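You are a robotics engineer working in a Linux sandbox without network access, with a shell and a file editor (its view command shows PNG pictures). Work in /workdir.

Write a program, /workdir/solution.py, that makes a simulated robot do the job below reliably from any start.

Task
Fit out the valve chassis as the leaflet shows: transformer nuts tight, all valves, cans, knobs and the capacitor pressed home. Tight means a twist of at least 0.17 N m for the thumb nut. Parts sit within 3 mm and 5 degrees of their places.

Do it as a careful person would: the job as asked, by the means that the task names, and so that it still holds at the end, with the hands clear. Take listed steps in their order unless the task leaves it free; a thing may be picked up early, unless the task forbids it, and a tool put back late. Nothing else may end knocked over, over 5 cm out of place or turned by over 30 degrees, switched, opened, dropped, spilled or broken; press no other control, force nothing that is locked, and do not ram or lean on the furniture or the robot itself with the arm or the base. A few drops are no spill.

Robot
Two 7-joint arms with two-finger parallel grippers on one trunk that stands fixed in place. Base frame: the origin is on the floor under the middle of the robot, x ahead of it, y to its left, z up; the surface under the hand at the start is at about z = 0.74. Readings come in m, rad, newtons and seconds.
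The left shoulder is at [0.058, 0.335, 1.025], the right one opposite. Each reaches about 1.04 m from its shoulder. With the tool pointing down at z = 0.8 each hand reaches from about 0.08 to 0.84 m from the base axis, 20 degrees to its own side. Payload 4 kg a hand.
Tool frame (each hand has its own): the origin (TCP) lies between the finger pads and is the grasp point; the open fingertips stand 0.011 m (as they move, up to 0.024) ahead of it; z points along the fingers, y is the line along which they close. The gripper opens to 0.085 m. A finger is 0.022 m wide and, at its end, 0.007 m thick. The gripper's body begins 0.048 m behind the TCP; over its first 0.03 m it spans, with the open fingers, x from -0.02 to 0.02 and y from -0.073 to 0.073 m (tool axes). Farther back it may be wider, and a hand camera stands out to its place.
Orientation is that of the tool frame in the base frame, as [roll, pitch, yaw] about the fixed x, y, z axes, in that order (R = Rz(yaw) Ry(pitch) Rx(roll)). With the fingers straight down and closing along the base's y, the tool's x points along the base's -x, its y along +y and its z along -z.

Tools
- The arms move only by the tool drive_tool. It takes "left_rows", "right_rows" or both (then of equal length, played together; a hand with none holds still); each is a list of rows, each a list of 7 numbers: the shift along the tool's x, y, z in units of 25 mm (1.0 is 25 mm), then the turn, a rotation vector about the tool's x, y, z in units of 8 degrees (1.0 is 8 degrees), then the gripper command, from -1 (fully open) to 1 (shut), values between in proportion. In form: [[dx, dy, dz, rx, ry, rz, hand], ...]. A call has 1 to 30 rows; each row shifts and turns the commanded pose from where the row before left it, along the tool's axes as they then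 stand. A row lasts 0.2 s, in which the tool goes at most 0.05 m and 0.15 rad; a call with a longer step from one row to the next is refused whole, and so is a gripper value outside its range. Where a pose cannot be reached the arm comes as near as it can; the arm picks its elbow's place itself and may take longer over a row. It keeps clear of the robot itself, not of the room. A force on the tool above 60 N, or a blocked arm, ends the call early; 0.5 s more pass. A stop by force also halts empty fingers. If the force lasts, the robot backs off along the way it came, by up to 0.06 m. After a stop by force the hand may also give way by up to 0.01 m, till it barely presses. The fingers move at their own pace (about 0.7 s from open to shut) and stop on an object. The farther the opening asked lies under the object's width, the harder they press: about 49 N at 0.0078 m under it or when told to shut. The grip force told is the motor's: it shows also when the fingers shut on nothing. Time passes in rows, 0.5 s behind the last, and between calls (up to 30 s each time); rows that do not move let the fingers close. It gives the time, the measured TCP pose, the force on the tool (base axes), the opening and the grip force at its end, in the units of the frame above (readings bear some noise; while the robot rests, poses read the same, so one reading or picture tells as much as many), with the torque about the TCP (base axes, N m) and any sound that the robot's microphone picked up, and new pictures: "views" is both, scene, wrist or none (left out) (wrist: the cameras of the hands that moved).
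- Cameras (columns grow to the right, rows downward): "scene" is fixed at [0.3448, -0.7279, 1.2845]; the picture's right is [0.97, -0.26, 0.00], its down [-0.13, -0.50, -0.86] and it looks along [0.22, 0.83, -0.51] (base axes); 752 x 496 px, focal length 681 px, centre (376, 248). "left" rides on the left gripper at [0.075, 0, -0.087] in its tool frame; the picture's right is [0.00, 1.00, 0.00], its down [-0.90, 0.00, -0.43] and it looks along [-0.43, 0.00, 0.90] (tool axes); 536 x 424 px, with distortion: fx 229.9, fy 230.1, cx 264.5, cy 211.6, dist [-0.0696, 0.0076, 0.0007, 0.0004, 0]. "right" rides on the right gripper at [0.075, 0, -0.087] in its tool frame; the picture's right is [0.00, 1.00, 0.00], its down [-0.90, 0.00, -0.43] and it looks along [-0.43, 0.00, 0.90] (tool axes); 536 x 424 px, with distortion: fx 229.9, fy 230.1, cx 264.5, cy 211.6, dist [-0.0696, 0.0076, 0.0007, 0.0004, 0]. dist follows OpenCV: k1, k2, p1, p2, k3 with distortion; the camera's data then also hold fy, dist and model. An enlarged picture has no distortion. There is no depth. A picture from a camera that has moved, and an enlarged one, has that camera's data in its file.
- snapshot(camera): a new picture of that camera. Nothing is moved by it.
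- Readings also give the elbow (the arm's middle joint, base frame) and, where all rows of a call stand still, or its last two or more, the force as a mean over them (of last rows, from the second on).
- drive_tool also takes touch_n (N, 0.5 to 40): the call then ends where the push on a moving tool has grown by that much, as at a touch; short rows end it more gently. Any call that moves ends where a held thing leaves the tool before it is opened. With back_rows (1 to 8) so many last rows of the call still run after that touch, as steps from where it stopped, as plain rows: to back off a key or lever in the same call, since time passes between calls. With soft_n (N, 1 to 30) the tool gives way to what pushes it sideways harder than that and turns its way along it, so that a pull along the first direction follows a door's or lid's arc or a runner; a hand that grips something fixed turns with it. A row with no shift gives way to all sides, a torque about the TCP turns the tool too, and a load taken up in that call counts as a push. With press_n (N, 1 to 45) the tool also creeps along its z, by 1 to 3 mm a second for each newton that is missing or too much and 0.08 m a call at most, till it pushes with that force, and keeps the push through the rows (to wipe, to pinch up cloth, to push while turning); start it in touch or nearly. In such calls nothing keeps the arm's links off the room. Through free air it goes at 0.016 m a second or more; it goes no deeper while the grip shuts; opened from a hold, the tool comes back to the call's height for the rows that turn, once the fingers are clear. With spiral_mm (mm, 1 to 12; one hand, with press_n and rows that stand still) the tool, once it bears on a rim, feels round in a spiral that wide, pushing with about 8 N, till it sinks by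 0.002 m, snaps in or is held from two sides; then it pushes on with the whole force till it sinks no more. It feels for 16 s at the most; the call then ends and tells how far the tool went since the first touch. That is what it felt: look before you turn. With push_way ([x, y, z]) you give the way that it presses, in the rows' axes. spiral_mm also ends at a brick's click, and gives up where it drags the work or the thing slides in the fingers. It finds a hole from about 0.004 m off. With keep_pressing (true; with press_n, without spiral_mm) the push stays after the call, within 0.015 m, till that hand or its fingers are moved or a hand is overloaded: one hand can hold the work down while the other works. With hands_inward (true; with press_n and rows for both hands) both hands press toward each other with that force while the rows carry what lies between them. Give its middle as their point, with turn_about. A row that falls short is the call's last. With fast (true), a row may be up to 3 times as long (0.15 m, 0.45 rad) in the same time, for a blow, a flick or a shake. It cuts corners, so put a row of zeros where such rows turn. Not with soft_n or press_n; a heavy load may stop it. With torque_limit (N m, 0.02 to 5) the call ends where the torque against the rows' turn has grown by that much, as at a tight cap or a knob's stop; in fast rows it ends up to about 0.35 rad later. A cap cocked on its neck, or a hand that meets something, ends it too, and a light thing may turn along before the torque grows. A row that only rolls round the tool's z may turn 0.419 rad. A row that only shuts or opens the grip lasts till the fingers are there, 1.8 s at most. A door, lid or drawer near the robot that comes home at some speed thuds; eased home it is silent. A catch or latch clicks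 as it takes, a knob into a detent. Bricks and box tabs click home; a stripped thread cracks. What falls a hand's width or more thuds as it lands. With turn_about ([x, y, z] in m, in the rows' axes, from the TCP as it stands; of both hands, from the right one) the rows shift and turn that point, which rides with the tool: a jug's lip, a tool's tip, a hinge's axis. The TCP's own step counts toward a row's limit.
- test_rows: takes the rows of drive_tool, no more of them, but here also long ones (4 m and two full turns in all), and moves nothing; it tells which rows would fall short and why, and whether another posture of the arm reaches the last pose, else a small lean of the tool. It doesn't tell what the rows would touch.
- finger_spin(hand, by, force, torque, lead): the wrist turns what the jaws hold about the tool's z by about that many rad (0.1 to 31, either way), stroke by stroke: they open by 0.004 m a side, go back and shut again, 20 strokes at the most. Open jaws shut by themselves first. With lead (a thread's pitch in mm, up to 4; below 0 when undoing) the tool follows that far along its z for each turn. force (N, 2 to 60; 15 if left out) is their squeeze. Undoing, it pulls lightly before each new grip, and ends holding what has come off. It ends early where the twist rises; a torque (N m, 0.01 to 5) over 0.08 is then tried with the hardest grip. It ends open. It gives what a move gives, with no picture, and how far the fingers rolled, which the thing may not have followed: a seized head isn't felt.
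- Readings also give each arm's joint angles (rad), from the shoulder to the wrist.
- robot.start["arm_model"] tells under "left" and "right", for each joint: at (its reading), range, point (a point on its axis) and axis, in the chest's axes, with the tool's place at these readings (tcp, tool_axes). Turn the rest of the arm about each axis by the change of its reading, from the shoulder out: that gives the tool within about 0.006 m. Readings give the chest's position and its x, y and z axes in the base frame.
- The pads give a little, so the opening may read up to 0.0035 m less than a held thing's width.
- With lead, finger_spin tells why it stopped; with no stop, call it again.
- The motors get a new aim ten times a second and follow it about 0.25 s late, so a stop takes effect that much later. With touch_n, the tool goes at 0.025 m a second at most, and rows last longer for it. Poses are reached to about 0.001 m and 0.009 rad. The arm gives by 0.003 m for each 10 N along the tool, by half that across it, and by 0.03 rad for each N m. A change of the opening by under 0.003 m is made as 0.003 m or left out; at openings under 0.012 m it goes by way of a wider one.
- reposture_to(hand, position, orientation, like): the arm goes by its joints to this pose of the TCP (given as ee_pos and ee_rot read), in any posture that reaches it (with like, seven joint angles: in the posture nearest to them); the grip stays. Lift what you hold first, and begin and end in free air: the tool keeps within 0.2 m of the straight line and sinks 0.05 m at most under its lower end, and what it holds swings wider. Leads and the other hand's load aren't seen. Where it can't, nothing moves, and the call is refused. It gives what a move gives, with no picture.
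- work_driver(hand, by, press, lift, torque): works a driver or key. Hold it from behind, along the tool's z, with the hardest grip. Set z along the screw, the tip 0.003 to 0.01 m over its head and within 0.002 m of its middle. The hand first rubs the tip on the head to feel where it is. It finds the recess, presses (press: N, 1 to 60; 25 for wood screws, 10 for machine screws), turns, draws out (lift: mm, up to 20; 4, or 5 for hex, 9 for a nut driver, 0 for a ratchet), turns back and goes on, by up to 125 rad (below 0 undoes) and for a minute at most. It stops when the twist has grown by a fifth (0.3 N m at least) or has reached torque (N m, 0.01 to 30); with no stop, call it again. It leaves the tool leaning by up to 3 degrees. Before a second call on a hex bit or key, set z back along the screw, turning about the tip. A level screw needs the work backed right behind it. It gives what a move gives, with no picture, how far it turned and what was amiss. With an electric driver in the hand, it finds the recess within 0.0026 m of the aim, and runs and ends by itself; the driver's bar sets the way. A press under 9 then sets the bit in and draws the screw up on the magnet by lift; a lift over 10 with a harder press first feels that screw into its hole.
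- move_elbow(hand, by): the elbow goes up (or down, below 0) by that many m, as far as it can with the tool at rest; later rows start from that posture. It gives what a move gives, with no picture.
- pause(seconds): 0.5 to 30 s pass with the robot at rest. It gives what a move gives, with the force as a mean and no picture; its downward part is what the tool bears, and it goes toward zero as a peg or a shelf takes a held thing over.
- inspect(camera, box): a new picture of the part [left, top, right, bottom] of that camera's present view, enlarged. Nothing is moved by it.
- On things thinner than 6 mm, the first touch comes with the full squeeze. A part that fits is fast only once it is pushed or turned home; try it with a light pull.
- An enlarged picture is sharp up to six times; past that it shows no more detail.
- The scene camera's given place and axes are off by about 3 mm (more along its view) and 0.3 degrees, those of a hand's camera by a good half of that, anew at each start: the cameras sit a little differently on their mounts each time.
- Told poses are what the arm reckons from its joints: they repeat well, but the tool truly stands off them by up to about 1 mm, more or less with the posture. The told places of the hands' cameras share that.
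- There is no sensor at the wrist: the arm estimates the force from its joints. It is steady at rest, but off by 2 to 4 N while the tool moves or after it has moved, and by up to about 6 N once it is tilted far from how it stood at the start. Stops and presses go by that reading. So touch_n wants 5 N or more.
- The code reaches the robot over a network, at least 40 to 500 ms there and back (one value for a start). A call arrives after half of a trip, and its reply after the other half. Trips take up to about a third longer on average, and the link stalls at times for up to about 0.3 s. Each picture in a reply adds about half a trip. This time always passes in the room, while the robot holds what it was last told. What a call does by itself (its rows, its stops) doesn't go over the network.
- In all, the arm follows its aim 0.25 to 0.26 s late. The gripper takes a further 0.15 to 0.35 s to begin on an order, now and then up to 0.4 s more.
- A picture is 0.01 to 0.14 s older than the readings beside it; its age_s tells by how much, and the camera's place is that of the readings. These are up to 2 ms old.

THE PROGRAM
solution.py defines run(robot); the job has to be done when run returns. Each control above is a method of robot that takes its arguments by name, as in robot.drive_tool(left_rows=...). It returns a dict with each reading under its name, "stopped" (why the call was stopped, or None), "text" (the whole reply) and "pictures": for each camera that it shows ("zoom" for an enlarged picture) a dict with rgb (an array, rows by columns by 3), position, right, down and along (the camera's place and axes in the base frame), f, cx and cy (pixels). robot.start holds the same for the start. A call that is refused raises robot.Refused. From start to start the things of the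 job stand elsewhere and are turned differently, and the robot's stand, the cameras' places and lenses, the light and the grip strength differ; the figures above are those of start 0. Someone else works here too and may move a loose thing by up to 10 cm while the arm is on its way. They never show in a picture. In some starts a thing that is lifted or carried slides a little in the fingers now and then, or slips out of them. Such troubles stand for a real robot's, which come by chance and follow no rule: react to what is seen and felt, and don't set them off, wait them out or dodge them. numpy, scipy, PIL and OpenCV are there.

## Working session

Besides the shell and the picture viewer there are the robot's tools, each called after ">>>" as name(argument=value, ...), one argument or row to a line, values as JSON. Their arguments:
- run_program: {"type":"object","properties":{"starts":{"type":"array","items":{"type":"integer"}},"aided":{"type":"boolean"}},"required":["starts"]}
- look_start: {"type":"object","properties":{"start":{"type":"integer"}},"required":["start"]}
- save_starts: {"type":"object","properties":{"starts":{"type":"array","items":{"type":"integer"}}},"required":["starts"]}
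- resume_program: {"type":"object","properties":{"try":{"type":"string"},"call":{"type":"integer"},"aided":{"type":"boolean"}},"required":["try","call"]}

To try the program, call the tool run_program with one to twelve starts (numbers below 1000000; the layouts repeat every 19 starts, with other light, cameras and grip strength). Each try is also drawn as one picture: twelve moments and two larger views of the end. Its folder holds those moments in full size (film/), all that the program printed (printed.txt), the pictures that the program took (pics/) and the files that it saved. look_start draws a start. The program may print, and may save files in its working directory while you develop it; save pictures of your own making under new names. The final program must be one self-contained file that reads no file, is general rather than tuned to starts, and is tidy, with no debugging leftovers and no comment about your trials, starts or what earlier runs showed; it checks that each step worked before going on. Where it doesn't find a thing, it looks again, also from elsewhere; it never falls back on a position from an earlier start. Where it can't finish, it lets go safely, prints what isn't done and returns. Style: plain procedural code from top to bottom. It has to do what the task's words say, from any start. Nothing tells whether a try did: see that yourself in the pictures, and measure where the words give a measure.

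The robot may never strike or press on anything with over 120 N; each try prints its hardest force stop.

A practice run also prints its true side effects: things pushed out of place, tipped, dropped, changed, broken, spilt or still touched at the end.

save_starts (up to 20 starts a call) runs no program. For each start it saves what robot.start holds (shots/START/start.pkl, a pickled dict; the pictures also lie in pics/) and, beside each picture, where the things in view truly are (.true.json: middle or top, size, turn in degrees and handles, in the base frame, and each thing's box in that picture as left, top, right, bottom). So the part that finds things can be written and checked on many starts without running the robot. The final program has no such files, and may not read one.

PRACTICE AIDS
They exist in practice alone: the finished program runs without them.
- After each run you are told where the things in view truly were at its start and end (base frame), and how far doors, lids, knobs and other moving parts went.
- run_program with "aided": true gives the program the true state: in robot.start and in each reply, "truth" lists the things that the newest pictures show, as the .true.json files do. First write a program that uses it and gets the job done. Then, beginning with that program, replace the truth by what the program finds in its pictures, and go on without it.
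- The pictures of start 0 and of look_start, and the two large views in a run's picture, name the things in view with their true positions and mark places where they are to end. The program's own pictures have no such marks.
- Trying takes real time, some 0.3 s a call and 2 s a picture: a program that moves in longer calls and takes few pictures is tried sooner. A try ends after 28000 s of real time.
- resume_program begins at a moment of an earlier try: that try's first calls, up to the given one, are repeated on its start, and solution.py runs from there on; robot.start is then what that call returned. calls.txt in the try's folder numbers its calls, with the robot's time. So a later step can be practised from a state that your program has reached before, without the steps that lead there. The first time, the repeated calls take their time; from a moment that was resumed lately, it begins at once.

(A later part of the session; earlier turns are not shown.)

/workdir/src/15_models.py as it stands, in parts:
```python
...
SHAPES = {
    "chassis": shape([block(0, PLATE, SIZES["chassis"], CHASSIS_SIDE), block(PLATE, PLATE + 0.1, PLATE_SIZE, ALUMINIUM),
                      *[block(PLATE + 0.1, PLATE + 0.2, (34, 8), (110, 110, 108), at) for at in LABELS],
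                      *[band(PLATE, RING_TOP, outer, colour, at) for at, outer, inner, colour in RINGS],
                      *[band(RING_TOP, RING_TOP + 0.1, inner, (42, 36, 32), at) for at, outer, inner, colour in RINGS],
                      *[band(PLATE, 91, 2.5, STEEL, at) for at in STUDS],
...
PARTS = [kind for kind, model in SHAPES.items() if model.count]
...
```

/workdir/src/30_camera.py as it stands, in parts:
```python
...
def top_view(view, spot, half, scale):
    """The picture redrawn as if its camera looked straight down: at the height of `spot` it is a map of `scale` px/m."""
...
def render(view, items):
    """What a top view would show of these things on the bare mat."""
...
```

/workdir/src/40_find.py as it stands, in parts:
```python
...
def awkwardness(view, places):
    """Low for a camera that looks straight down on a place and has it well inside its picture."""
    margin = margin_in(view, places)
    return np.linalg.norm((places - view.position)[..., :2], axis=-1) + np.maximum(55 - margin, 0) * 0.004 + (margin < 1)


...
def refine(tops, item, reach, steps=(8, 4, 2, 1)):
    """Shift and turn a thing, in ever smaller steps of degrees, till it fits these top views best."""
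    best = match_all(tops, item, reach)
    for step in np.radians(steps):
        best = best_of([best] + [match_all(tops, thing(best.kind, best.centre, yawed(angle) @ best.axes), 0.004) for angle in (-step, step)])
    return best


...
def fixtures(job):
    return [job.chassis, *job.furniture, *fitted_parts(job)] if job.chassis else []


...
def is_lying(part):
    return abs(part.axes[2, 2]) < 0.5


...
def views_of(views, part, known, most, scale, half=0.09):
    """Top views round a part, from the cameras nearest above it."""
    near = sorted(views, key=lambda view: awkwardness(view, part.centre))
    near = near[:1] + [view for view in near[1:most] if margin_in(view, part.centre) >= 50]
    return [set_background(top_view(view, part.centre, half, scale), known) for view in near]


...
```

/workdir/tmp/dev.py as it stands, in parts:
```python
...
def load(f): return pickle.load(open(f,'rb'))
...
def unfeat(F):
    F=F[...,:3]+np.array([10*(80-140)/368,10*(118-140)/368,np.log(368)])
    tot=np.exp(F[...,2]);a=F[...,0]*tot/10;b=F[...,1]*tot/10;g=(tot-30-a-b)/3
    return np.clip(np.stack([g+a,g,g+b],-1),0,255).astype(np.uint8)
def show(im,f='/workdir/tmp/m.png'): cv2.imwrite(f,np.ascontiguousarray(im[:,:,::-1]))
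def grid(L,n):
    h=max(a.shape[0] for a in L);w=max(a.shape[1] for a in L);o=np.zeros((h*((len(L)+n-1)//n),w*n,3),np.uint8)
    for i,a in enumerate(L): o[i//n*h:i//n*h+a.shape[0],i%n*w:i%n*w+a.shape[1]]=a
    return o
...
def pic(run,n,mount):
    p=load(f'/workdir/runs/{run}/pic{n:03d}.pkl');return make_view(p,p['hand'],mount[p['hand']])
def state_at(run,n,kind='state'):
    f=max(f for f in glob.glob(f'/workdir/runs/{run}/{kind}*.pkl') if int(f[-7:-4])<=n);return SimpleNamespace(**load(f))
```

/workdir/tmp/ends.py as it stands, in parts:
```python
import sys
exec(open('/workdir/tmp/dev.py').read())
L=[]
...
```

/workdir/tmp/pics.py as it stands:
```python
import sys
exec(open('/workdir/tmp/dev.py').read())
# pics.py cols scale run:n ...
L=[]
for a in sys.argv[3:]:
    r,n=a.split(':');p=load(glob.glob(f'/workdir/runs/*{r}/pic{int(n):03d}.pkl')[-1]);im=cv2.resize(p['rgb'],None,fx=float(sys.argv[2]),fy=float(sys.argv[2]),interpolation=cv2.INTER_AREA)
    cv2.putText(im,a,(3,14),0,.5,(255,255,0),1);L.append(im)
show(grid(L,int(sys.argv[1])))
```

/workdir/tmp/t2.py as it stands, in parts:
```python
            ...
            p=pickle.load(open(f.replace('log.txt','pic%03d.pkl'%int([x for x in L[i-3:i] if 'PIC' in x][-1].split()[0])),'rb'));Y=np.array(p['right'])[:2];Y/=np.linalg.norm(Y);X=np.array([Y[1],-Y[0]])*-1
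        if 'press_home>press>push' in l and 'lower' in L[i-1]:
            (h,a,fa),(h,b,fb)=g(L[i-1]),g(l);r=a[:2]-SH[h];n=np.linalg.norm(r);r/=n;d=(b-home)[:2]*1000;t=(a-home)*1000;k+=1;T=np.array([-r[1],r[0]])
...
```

>>> run_program(
  starts=[57,58,62,64],
)

```text
start 57: the program ran to its end; ended at 867 s after 464 calls; force stops 0; side effects: none; picture: runs/021_start57/film.png
truly, at the start (base frame, m): valve chassis middle [0.501, 0.113, 0.785], turned -25.0 degrees; mains transformer middle [0.465, 0.385, 0.758], turned 105.0 degrees; small valve middle [0.691, -0.149, 0.749], turned -67.0 degrees; small valve middle [0.557, -0.062, 0.749], turned -121.0 degrees; small valve middle [0.492, -0.157, 0.749], turned 144.0 degrees; tall valve middle [0.636, -0.053, 0.751], turned 53.0 degrees; tall valve middle [0.769, 0.176, 0.751], turned -60.0 degrees; tall valve middle [0.749, -0.289, 0.751], turned 79.0 degrees; large valve middle [0.707, -0.202, 0.755], turned -34.0 degrees; copper coil can middle [0.594, 0.305, 0.753], turned -7.0 degrees; copper coil can middle [0.527, 0.346, 0.753], turned -176.0 degrees; smoothing capacitor middle [0.688, 0.335, 0.755], turned 72.0 degrees; screening can middle [0.755, -0.054, 0.753], turned 115.0 degrees; screening can middle [0.824, -0.148, 0.753], turned -110.0 degrees; screening can middle [0.724, 0.049, 0.753], turned 45.0 degrees; control knob middle [0.821, 0.428, 0.749], turned -37.0 degrees
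truly, at the end (base frame, m): valve chassis middle [0.501, 0.113, 0.785], turned -25.0 degrees; mains transformer middle [0.414, 0.183, 0.804], turned -25.0 degrees; small valve middle [0.691, -0.149, 0.749], turned -67.0 degrees; small valve middle [0.464, 0.129, 0.813], turned 151.0 degrees; small valve middle [0.444, 0.026, 0.749], turned 42.0 degrees; tall valve middle [0.636, -0.053, 0.751], turned 53.0 degrees; tall valve middle [0.769, 0.176, 0.751], turned -60.0 degrees; tall valve middle [0.541, 0.152, 0.824], turned -107.0 degrees; large valve middle [0.488, 0.177, 0.832], turned 87.0 degrees; copper coil can middle [0.594, 0.305, 0.753], turned -7.0 degrees; copper coil can middle [0.527, 0.346, 0.753], turned -176.0 degrees; smoothing capacitor middle [0.38, 0.11, 0.82], turned 61.0 degrees; screening can middle [0.755, -0.054, 0.753], turned 115.0 degrees; screening can middle [0.824, -0.148, 0.753], turned -110.0 degrees; screening can middle [0.464, 0.129, 0.816], turned 60.0 degrees; control knob middle [0.495, 0.053, 0.799], turned -147.0 degrees
Setback: the transformer slipped out of the fingers.
Setback: the capacitor slipped out of the fingers.
Setback: the large valve slipped out of the fingers.
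Setback: the tall valve slipped out of the fingers.
Setback: the small valve slipped out of the fingers.
Setback: the screening can slipped out of the fingers.
Setback: the knob slipped out of the fingers.

start 58: the program ran to its end; ended at 1227 s after 695 calls; force stops 0; side effects: none; picture: runs/021_start58/film.png
truly, at the start (base frame, m): valve chassis middle [0.495, 0.169, 0.785], turned 6.0 degrees; mains transformer middle [0.744, 0.549, 0.758], turned 105.0 degrees; small valve middle [0.618, -0.305, 0.749], turned 53.0 degrees; small valve middle [0.781, -0.007, 0.749], turned -94.0 degrees; small valve middle [0.785, -0.235, 0.749], turned 27.0 degrees; tall valve middle [0.535, -0.308, 0.751], turned -122.0 degrees; tall valve middle [0.704, -0.236, 0.751], turned -101.0 degrees; tall valve middle [0.487, -0.031, 0.751], turned -112.0 degrees; large valve middle [0.4, -0.117, 0.755], turned -84.0 degrees; copper coil can middle [0.478, 0.433, 0.753], turned 34.0 degrees; copper coil can middle [0.724, 0.232, 0.753], turned -10.0 degrees; smoothing capacitor middle [0.689, 0.425, 0.755], turned -84.0 degrees; screening can middle [0.723, -0.341, 0.753], turned -126.0 degrees; screening can middle [0.492, -0.131, 0.753], turned 143.0 degrees; screening can middle [0.724, -0.157, 0.753], turned -143.0 degrees; control knob middle [0.5, 0.346, 0.749], turned -28.0 degrees
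truly, at the end (base frame, m): valve chassis middle [0.495, 0.169, 0.785], turned 6.0 degrees; mains transformer middle [0.744, 0.549, 0.758], turned 105.0 degrees; small valve middle [0.535, 0.171, 0.813], turned 135.0 degrees; small valve middle [0.781, -0.007, 0.749], turned -94.0 degrees; small valve middle [0.785, -0.235, 0.749], turned 27.0 degrees; tall valve middle [0.558, 0.228, 0.824], turned -88.0 degrees; tall valve middle [0.551, 0.327, 0.755], turned 167.0 degrees; tall valve middle [0.509, 0.223, 0.824], turned -76.0 degrees; large valve middle [0.451, 0.216, 0.832], turned -91.0 degrees; copper coil can middle [0.478, 0.433, 0.753], turned 34.0 degrees; copper coil can middle [0.724, 0.232, 0.753], turned -10.0 degrees; smoothing capacitor middle [0.689, 0.425, 0.755], turned -84.0 degrees; screening can middle [0.535, 0.171, 0.817], turned 152.0 degrees; screening can middle [0.462, 0.0, 0.769], turned 3.0 degrees; screening can middle [0.724, -0.157, 0.753], turned -143.0 degrees; control knob middle [0.5, 0.346, 0.749], turned -28.0 degrees
Setback: the large valve slipped out of the fingers.
Setback: the tall valve slipped out of the fingers.
Setback: the tall valve slipped out of the fingers.
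Setback: the small valve slipped out of the fingers.
Setback: the screening can slipped out of the fingers.
Setback: the screening can does not find its socket.
Setback: the screening can does not find its socket.
Setback: the screening can does not find its socket.
Setback: the screening can does not find its socket.
Setback: the screening can does not find its socket.
Setback: the screening can is no longer where it was.
Setback: the screening can does not find its socket.
Not done: screening can.
Not done: coil can.
Not done: knob.

start 62: the program ran to its end; ended at 920 s after 460 calls; force stops 0; side effects: none; picture: runs/021_start62/film.png
truly, at the start (base frame, m): valve chassis middle [0.499, 0.186, 0.785], turned 80.0 degrees; mains transformer middle [0.722, 0.63, 0.758], turned -38.0 degrees; small valve middle [0.57, -0.307, 0.749], turned 157.0 degrees; small valve middle [0.67, 0.072, 0.749], turned 130.0 degrees; small valve middle [0.652, 0.012, 0.749], turned 66.0 degrees; tall valve middle [0.492, -0.013, 0.751], turned -88.0 degrees; tall valve middle [0.726, 0.161, 0.751], turned 36.0 degrees; tall valve middle [0.831, -0.216, 0.751], turned 46.0 degrees; large valve middle [0.83, -0.292, 0.755], turned -40.0 degrees; copper coil can middle [0.645, 0.129, 0.753], turned 31.0 degrees; copper coil can middle [0.68, 0.461, 0.753], turned -177.0 degrees; smoothing capacitor middle [0.665, 0.539, 0.755], turned -23.0 degrees; screening can middle [0.353, -0.038, 0.753], turned -18.0 degrees; screening can middle [0.655, -0.369, 0.753], turned 81.0 degrees; screening can middle [0.767, -0.038, 0.753], turned 63.0 degrees; control knob middle [0.651, 0.222, 0.749], turned -141.0 degrees
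truly, at the end (base frame, m): valve chassis middle [0.499, 0.186, 0.785], turned 79.0 degrees; mains transformer middle [0.722, 0.63, 0.758], turned -38.0 degrees; small valve middle [0.57, -0.307, 0.749], turned 157.0 degrees; small valve middle [0.522, 0.303, 0.813], turned 133.0 degrees; small valve middle [0.559, 0.015, 0.749], turned 137.0 degrees; tall valve middle [0.513, 0.051, 0.797], turned 38.0 degrees; tall valve middle [0.726, 0.161, 0.751], turned 36.0 degrees; tall valve middle [0.469, 0.314, 0.824], turned -108.0 degrees; large valve middle [0.44, 0.158, 0.832], turned -154.0 degrees; copper coil can middle [0.591, 0.098, 0.753], turned 12.0 degrees; copper coil can middle [0.515, 0.264, 0.816], turned 141.0 degrees; smoothing capacitor middle [0.532, 0.07, 0.82], turned 139.0 degrees; screening can middle [0.353, -0.038, 0.753], turned -18.0 degrees; screening can middle [0.523, 0.304, 0.816], turned 84.0 degrees; screening can middle [0.767, -0.038, 0.753], turned 63.0 degrees; control knob middle [0.624, 0.222, 0.753], turned 58.0 degrees
Setback: the capacitor slipped out of the fingers.
Setback: the large valve slipped out of the fingers.
Setback: the tall valve slipped out of the fingers.
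Setback: the small valve slipped out of the fingers.
Setback: the screening can slipped out of the fingers.
Setback: the coil can slipped out of the fingers.
Setback: the knob slipped out of the fingers.

start 64: the program ran to its end; ended at 1553 s after 767 calls; force stops 0; side effects: none; picture: runs/021_start64/film.png
truly, at the start (base frame, m): valve chassis middle [0.514, 0.19, 0.785], turned -3.0 degrees; mains transformer middle [0.745, 0.612, 0.758], turned -2.0 degrees; small valve middle [0.555, 0.061, 0.749], turned 50.0 degrees; small valve middle [0.486, -0.133, 0.749], turned 118.0 degrees; small valve middle [0.699, -0.213, 0.749], turned -18.0 degrees; tall valve middle [0.739, -0.041, 0.751], turned 79.0 degrees; tall valve middle [0.551, -0.32, 0.751], turned -23.0 degrees; tall valve middle [0.501, -0.066, 0.751], turned 60.0 degrees; large valve middle [0.853, -0.223, 0.755], turned -138.0 degrees; copper coil can middle [0.483, 0.349, 0.753], turned -15.0 degrees; copper coil can middle [0.707, 0.238, 0.753], turned -106.0 degrees; smoothing capacitor middle [0.673, 0.524, 0.755], turned -35.0 degrees; screening can middle [0.616, 0.039, 0.753], turned 71.0 degrees; screening can middle [0.825, -0.126, 0.753], turned 41.0 degrees; screening can middle [0.618, -0.346, 0.753], turned -49.0 degrees; control knob middle [0.737, 0.35, 0.749], turned -79.0 degrees
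truly, at the end (base frame, m): valve chassis middle [0.514, 0.19, 0.785], turned -3.0 degrees; mains transformer middle [0.745, 0.612, 0.758], turned -2.0 degrees; small valve middle [0.589, 0.085, 0.749], turned -126.0 degrees; small valve middle [0.554, 0.186, 0.813], turned -86.0 degrees; small valve middle [0.474, 0.19, 0.813], turned -130.0 degrees; tall valve middle [0.739, -0.041, 0.751], turned 79.0 degrees; tall valve middle [0.536, 0.241, 0.824], turned 140.0 degrees; tall valve middle [0.586, 0.239, 0.824], turned 94.0 degrees; large valve middle [0.477, 0.244, 0.832], turned -84.0 degrees; copper coil can middle [0.514, 0.188, 0.816], turned -95.0 degrees; copper coil can middle [0.707, 0.238, 0.753], turned -106.0 degrees; smoothing capacitor middle [0.673, 0.524, 0.755], turned -35.0 degrees; screening can middle [0.616, 0.039, 0.753], turned 71.0 degrees; screening can middle [0.825, -0.126, 0.753], turned 41.0 degrees; screening can middle [0.618, -0.346, 0.753], turned -49.0 degrees; control knob middle [0.737, 0.35, 0.749], turned -79.0 degrees
Setback: the tall valve slipped out of the fingers.
Setback: the tall valve slipped out of the fingers.
Setback: the tall valve is no longer where it was.
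Setback: the tall valve is no longer where it was.
Setback: the large valve slipped out of the fingers.
Setback: the large valve does not find its socket.
Setback: the large valve does not find its socket.
Setback: the large valve does not find its socket.
Setback: the small valve slipped out of the fingers.
Setback: the small valve slipped out of the fingers.
Setback: the small valve is no longer where it was.
Setback: the coil can slipped out of the fingers.
Setback: the knob slipped out of the fingers.
```

```bash
cd /workdir; cat > tmp/drops.py <<'E'
import sys
exec(open('/workdir/tmp/dev.py').read())
for run_ in sys.argv[1:]:
    prev=None;L=[]
    for f in sorted(glob.glob(f'/workdir/runs/{run_}/survey*.pkl')):
        job=SimpleNamespace(**load(f));n=int(f[-7:-4])
        if prev:
            new=[p for p in job.loose if all(q.kind!=p.kind or np.linalg.norm(q.centre-p.centre)>.01 for q in prev.loose)]
            miss=[k[:5] for k in PARTS if sum(p.kind==k for p in job.loose)+sum(a==k for a,_ in job.fitted)<SHAPES[k].count]
            print(run_[-2:],n,'miss',miss,*[f"| {p.kind} {np.round(p.centre,3)} ax{np.round(p.axes[:,2],1)} f{p.fit:.2f}" for p in new])
            for p in new:
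                v=min(job.views,key=lambda v:awkwardness(v,p.centre));top=top_view(v,p.centre,.07,1100);im=np.ascontiguousarray(unfeat(top.image))
                m=(render(top,[p])[...,3]>.5).astype(np.uint8);cv2.drawContours(im,cv2.findContours(m,0,2)[0],-1,(255,0,255),1)
                cv2.putText(im,f'{run_[-2:]}:{n} {p.kind[:5]} {p.fit:.2f}',(2,12),0,.42,(255,255,0),1);L.append(im)
        prev=job
    globals().setdefault('ALL',[]).extend(L)
show(grid(ALL,8))
E
python3 tmp/drops.py 021_start57 021_start58 021_start62 021_start64
```

```text
57 69 miss [] | transformer [0.397 0.356 0.758] ax[0. 0. 1.] f0.92
57 124 miss [] | capacitor [0.443 0.147 0.8  ] ax[0.5 0.9 0. ] f0.85
57 201 miss [] | large valve [0.479 0.291 0.756] ax[0.4 0.9 0. ] f0.74
57 260 miss [] | tall valve [0.536 0.049 0.796] ax[-0.9  0.5 -0. ] f0.62
57 322 miss [] | small valve [0.444 0.026 0.75 ] ax[-0.7  0.7  0. ] f0.71
57 393 miss [] | screening can [ 0.569 -0.143  0.768] ax[0.2 1.  0. ] f0.73
57 449 miss [] | knob [0.536 0.289 0.748] ax[ 0. -0. -1.] f0.58
58 76 miss [] | large valve [0.439 0.014 0.756] ax[-0.8  0.6  0. ] f0.78
58 136 miss [] | tall valve [0.601 0.037 0.751] ax[-0.7 -0.7  0. ] f0.75
58 196 miss [] | tall valve [0.55  0.33  0.751] ax[-0.1 -1.   0. ] f0.64
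58 257 miss [] | small valve [0.6  0.03 0.75] ax[0.3 1.  0. ] f0.73
58 318 miss [] | screening can [0.785 0.302 0.753] ax[0. 1. 0.] f0.20
58 387 miss [] | screening can [ 0.462 -0.001  0.77 ] ax[0. 0. 1.] f0.89
58 448 miss [] | screening can [ 0.785 -0.007  0.753] ax[ 1.  -0.1  0. ] f0.48 | small valve [ 0.256 -0.105  0.75 ] ax[-0.5  0.9  0. ] f0.43
58 509 miss [] | small valve [ 0.783 -0.007  0.75 ] ax[ 1.  -0.1  0. ] f0.67 | screening can [0.785 0.302 0.753] ax[0. 1. 0.] f0.21
58 570 miss []
58 631 miss [] | screening can [0.528 0.154 0.814] ax[-0. -0. -1.] f0.55
58 660 miss [] | screening can [0.786 0.302 0.753] ax[0. 1. 0.] f0.20
62 71 miss [] | capacitor [0.572 0.052 0.756] ax[0.2 1.  0. ] f0.85
62 148 miss [] | large valve [ 0.473 -0.13   0.756] ax[-1.  0.  0.] f0.62
62 208 miss ['tall ']
62 267 miss [] | small valve [0.559 0.016 0.75 ] ax[-0.7 -0.7  0. ] f0.68 | tall valve [ 0.598 -0.29   0.776] ax[0. 0. 1.] f0.27
62 323 miss [] | tall valve [0.532 0.041 0.796] ax[ 0.7 -0.7 -0. ] f0.31 | screening can [ 0.552 -0.236  0.768] ax[-0.  1.  0.] f0.79
62 387 miss [] | coil can [0.59  0.098 0.753] ax[-0.2  1.   0. ] f0.85
62 445 miss [] | knob [0.621 0.222 0.748] ax[-0. -0. -1.] f0.30 | tall valve [ 0.602 -0.29   0.776] ax[0. 0. 1.] f0.25
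64 74 miss [] | small valve [0.588 0.085 0.75 ] ax[-0.8  0.6  0. ] f0.55 | tall valve [0.449 0.056 0.751] ax[-0.  1.  0.] f0.78
64 132 miss [] | tall valve [ 0.528 -0.142  0.776] ax[0. 0. 1.] f0.19
64 161 miss [] | tall valve [0.57  0.168 0.796] ax[ 0.1 -1.   0. ] f0.63
64 190 miss []
64 264 miss [] | large valve [0.544 0.012 0.784] ax[0. 0. 1.] f0.62
64 332 miss [] | large valve [0.426 0.002 0.784] ax[0. 0. 1.] f0.50
64 400 miss []
64 468 miss []
64 525 miss [] | small valve [0.444 0.091 0.75 ] ax[-1. -0.  0.] f0.66
64 594 miss [] | small valve [0.598 0.211 0.794] ax[ 1.  -0.2  0. ] f0.56
64 623 miss []
64 696 miss [] | coil can [0.543 0.032 0.753] ax[-0.5  0.9  0. ] f0.86
64 752 miss [] | knob [0.661 0.257 0.794] ax[0. 0. 1.] f0.85
```

View /workdir/tmp/m.png

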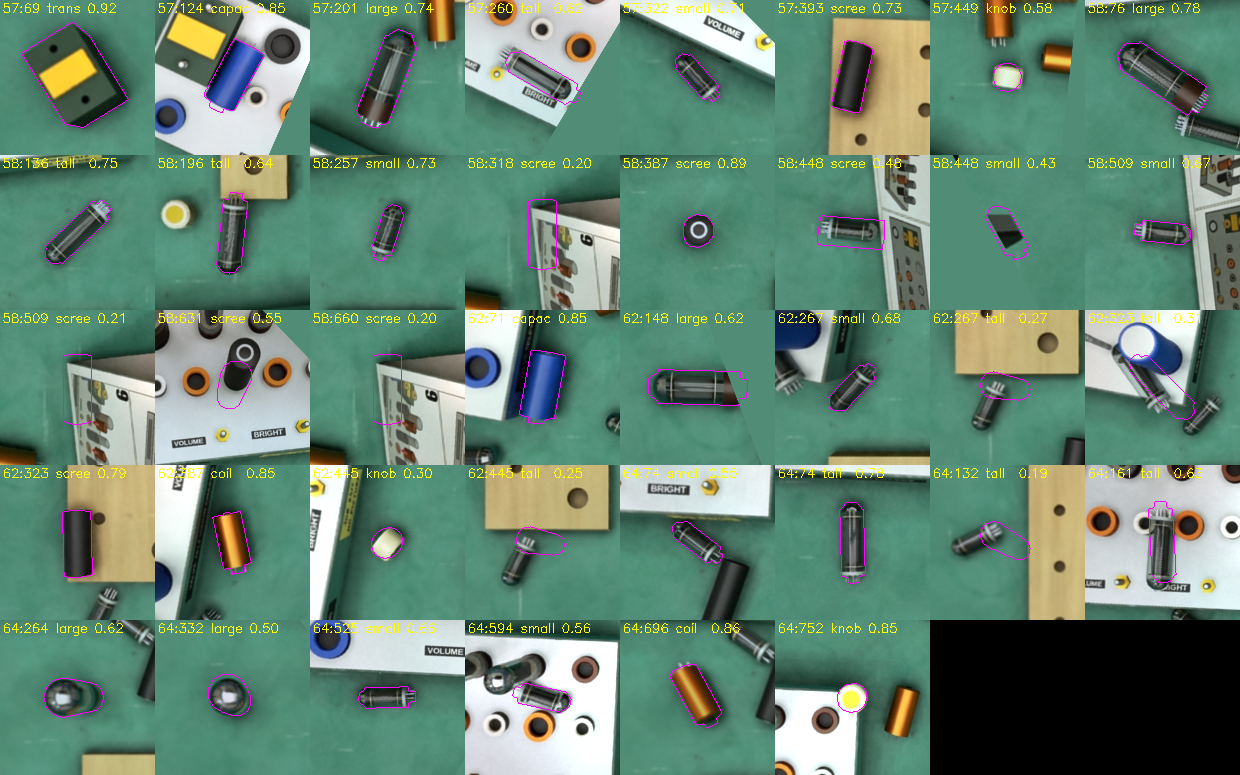

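```bash
cd /workdir; c(){ sed -E 's/\{.stop.*//; s/ drive / /; s/STOP.*//; s/press_home>//; s/\{.*\} //' | cut -c1-165; }; awk '$1==264{f=1} $1==300{f=0} f' runs/021_start64/log.txt | grep -E "before|after|picked|home \[|push|TROU|PIC|close_on" | grep -v sweep | c | head -20; echo; awk '$1==333{f=1} $1==506{f=0} f' runs/021_start64/log.txt | grep -E "after|picked|home \[|TROU|snap|put_aside d" | c | head -16; grep -B3 "no longer" runs/021_start64/log.txt | c
```

```text
  before large valve [0.5445 0.0118 0.7845] ax[0. 0. 1.] fit 0.62
266 pick>look_closely>look PIC left
  after  large valve [0.5437 0.0118 0.7845] ax[0. 0. 1.] fit 0.62
269 575.5 pick>close_on>set_grip 1  L [0.5439 0.0123 0.8119] F[0.0, -0.2, 1.0] w0.03 g50.4  
  picked left cost 0.0 way 0.0 aside False hold large valve [0.     0.     0.0277] ax[ 0.  0. -1.] fit -1.00 recv None
272 approach>look PIC left
  home [0.4777 0.2432 0.8594] chassis [0.5131 0.1894 0.74  ] -2.79
276 585.7 press>push 5 L [0.4778 0.2432 0.8661] F[0.1, 2.1, 37.5] w0.03 g51.2  
280 591.4 press>push 5 L [0.4801 0.2427 0.8656] F[1.6, 0.4, 34.3] w0.03 g51.2  
284 597.1 press>push 5 L [0.4747 0.2445 0.866 ] F[-2.7, -0.2, 36.5] w0.03 g50.4  
288 602.8 press>push 5 L [0.4776 0.242  0.8658] F[-1.7, 1.9, 34.9] w0.0296 g50.8  
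292 608.7 press>push 5 L [0.4769 0.2445 0.8658] F[-2.2, -0.1, 36.0] w0.0296 g50.7  
296 614.3 press>push 5 L [0.476  0.242  0.8657] F[0.2, 0.4, 35.4] w0.0296 g51.3  

  after  large valve [0.4266 0.0003 0.7845] ax[0. 0. 1.] fit 0.50
  picked left cost 0.0 way 0.0 aside False hold large valve [0.     0.     0.0277] ax[ 0.  0. -1.] fit -1.00 recv None
  home [0.4778 0.2433 0.8598] chassis [0.5127 0.1897 0.74  ] -2.76
!!! TROUBLE the large valve does not find its socket
371 741.1 free_hands>put_aside 9 L [0.4308 0.001  0.812 ] F[-1.8, 1.1, 0.5] w0.0296 g50.9 
  after  large valve [0.4261 0.0005 0.7845] ax[-0. -0.  1.] fit 0.47
  picked left cost 0.0 way 0.0 aside False hold large valve [0.     0.     0.0277] ax[ 0.  0. -1.] fit -1.00 recv None
  home [0.4775 0.2433 0.8597] chassis [0.5128 0.1896 0.74  ] -2.75
!!! TROUBLE the large valve does not find its socket
439 857.9 free_hands>put_aside 9 L [0.4305 0.     0.8149] F[-1.7, 0.4, 1.9] w0.0293 g50.4 
  after  large valve [0.4241 0.0008 0.7845] ax[0. 0. 1.] fit 0.65
  picked left cost 0.0 way 0.0 aside False hold large valve [0.     0.     0.0277] ax[ 0.  0. -1.] fit -1.00 recv None
  home [0.4781 0.2431 0.8604] chassis [0.513  0.1894 0.74  ] -2.77
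484 937.2 press>push 5 L [0.48   0.243  0.8602] F[3.8, 1.3, 33.6] w0.0296 g50.8  {'heard': 'snap'}
  after  small valve [ 0.4882 -0.1335  0.7495] ax[-0.91 -0.42  0.  ] fit 0.72
  picked right cost 2.6 way 0.0 aside False hold small valve [-0.0155  0.      0.0164] ax[-1. -0. -0.] fit -1.00 recv small valve [-0.      0.      0.0239] ax[ 0.  0
133 291.7 pick>travel 9  L [ 0.5285 -0.1416  0.8662] F[-0.5, 1.8, 0.4] w0.0365 g0.0 R [ 0.4399 -0.46    0.9794] F[-1.7, 2.1, 1.0] w0.06 g0.1  
  before tall valve [ 0.5276 -0.1421  0.7765] ax[0. 0. 1.] fit 0.19
134 pick>look_closely>look PIC left
!!! TROUBLE the tall valve is no longer where it was
--
162 344.8 pick>travel 10  L [0.5716 0.1511 0.876 ] F[0.4, 0.4, 1.2] w0.0365 g0.1 R [ 0.4405 -0.4601  0.9802] F[-1.2, 1.4, 0.2] w0.06 g0.1  
  before tall valve [0.5703 0.1681 0.796 ] ax[ 0.05 -1.    0.  ] fit 0.63
163 pick>look_closely>look PIC left
!!! TROUBLE the tall valve is no longer where it was
--
595 1179.4 pick>travel 10  L [0.597  0.19   0.8728] F[-1.0, 0.5, 1.3] w0.0652 g0.1 R [ 0.4397 -0.46    0.9797] F[-0.9, 1.4, -2.1] w0.06 g0.0  
  before small valve [0.5975 0.2112 0.7945] ax[ 0.98 -0.21  0.  ] fit 0.56
596 pick>look_closely>look PIC left
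!!! TROUBLE the small valve is no longer where it was
```

```bash
cd /workdir; grep -E "look_closely>look PIC" runs/021_start64/log.txt | awk '{print $1}' | tr '\n' ' '; python3 tmp/pics.py 3 0.75 021_start64:266 021_start64:334 021_start64:402 021_start64:272 021_start64:163 021_start64:596; awk '$1==300{f=1} $1==304{f=0} f' runs/021_start64/log.txt | cut -c1-140;  awk '$1==472{f=1} $1==486{f=0} f' runs/021_start64/log.txt | cut -c1-140 | grep -E "push|touch"
```

```text
37 76 95 134 163 192 194 204 224 266 334 402 470 488 527 546 556 596 625 635 655 657 698 700 720 754 300 620.1 press_home>press>push drive 5 {'press_n': 33.660000000000004} L [0.479  0.2441 0.8657] F[-1.8, -0.2, 36.1] w0.0296 g50.2  
!!! TROUBLE the large valve does not find its socket
301 621.8 withdraw drive 5  L [0.4826 0.2448 0.9518] F[0.5, 0.8, -0.7] w0.0296 g50.1  
302 624.8 free_hands>put_aside>travel drive 6  L [0.4301 0.0002 0.8429] F[-1.4, 2.0, -1.1] w0.0296 g51.3  
303 627.4 free_hands>put_aside drive 9 {'touch_n': 7} L [ 0.4313 -0.0001  0.8123] F[-1.2, 1.6, 0.8] w0.0296 g50.7 STOP ommanded pose now lie
472 917.9 pick>feel_toward drive 7 {'touch_n': 10} L [0.4248 0.0005 0.8125] F[0.7, 0.4, 1.6] w0.0448 g0.0  
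474 921.9 lift drive 6 {'touch_n': 9} L [0.4244 0.0005 0.8379] F[-0.5, -0.1, 0.2] w0.0293 g50.4  
479 929.8 press_home>lower drive 7 {'touch_n': 6} L [0.4779 0.243  0.8666] F[-0.2, -0.7, 0.8] w0.0293 g51.0 STOP ommanded pose now lies on t
480 931.6 press_home>press>push drive 5 {'press_n': 33.660000000000004} L [0.4775 0.2434 0.8666] F[-0.3, 0.0, 34.6] w0.0293 g50.7  
483 935.5 press_home>lower drive 7 {'touch_n': 6} L [0.4807 0.2429 0.8661] F[0.9, 1.3, 1.1] w0.0296 g50.9 STOP ommanded pose now lies on the
484 937.2 press_home>press>push drive 5 {'press_n': 33.594} L [0.48   0.243  0.8602] F[3.8, 1.3, 33.6] w0.0296 g50.8  {'heard': 'snap'}
```

View /workdir/tmp/m.png

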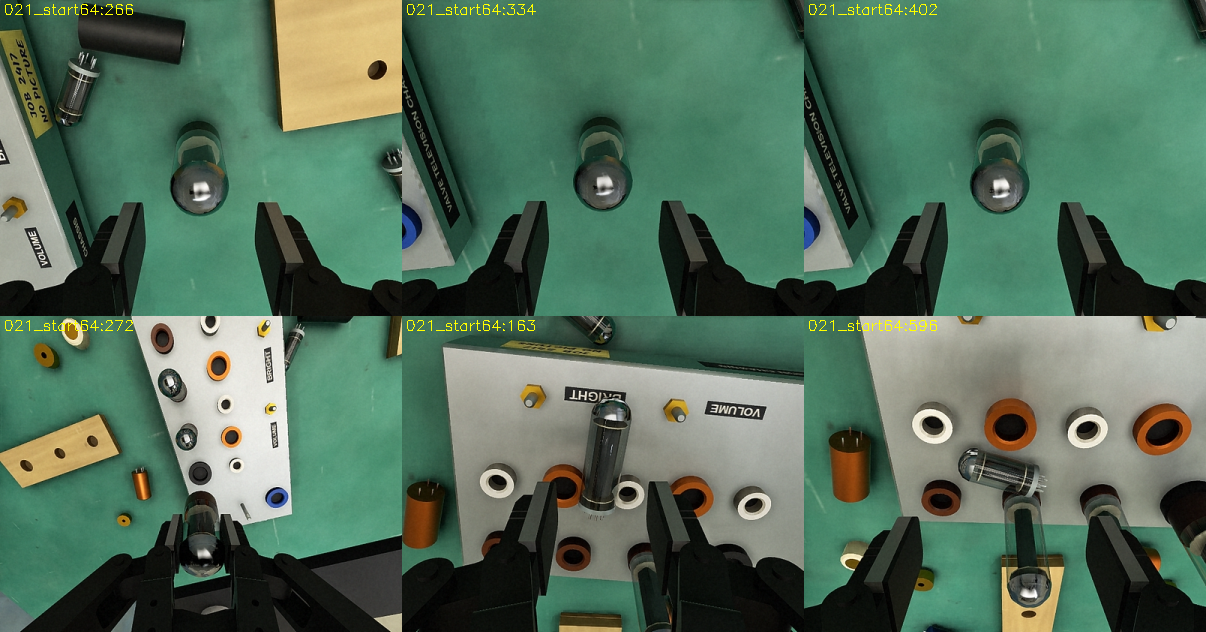

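```bash
cd /workdir; cat > tmp/t1.py <<'E'
exec(open('/workdir/tmp/dev.py').read())
L=[]
for run_,n,kind in (('021_start64',334,'large valve'),('021_start64',163,'tall valve'),('021_start64',596,'small valve')):
    job=state_at(run_,n);view=pic(run_,n,job.mount)
    part=max([p for p in job.loose if p.kind==kind],key=lambda p:p.centre[2])
    known=fixtures(job)+[o for o in job.loose if o is not part]
    tops=views_of([view],part,known,1,2200,.065)
    found=refine(tops,part,.015,(9,5,3,1.5,.7) if is_lying(part) else ());print(found.fit,found.centre,part.centre)
    top=tops[0]
    r=render(top,known+[found]);im=np.ascontiguousarray(unfeat(top.image))
    m=(render(top,[found])[...,3]>.5).astype(np.uint8);cv2.drawContours(im,cv2.findContours(m,0,2)[0],-1,(255,0,255),1)
    L+=[im,unfeat(r),unfeat(top.known),np.dstack([np.clip(100*top.rest,0,255).astype(np.uint8)]*3)]
show(grid(L,4))
E
python3 tmp/t1.py
```

```text
0.4871909022331238 [ 0.4269 -0.0002  0.7845] [0.4255 0.0016 0.7845]
0.19077402353286743 [0.5689 0.1735 0.796 ] [0.5703 0.1681 0.796 ]
0.20120488107204437 [0.5963 0.21   0.7945] [0.5975 0.2112 0.7945]
```

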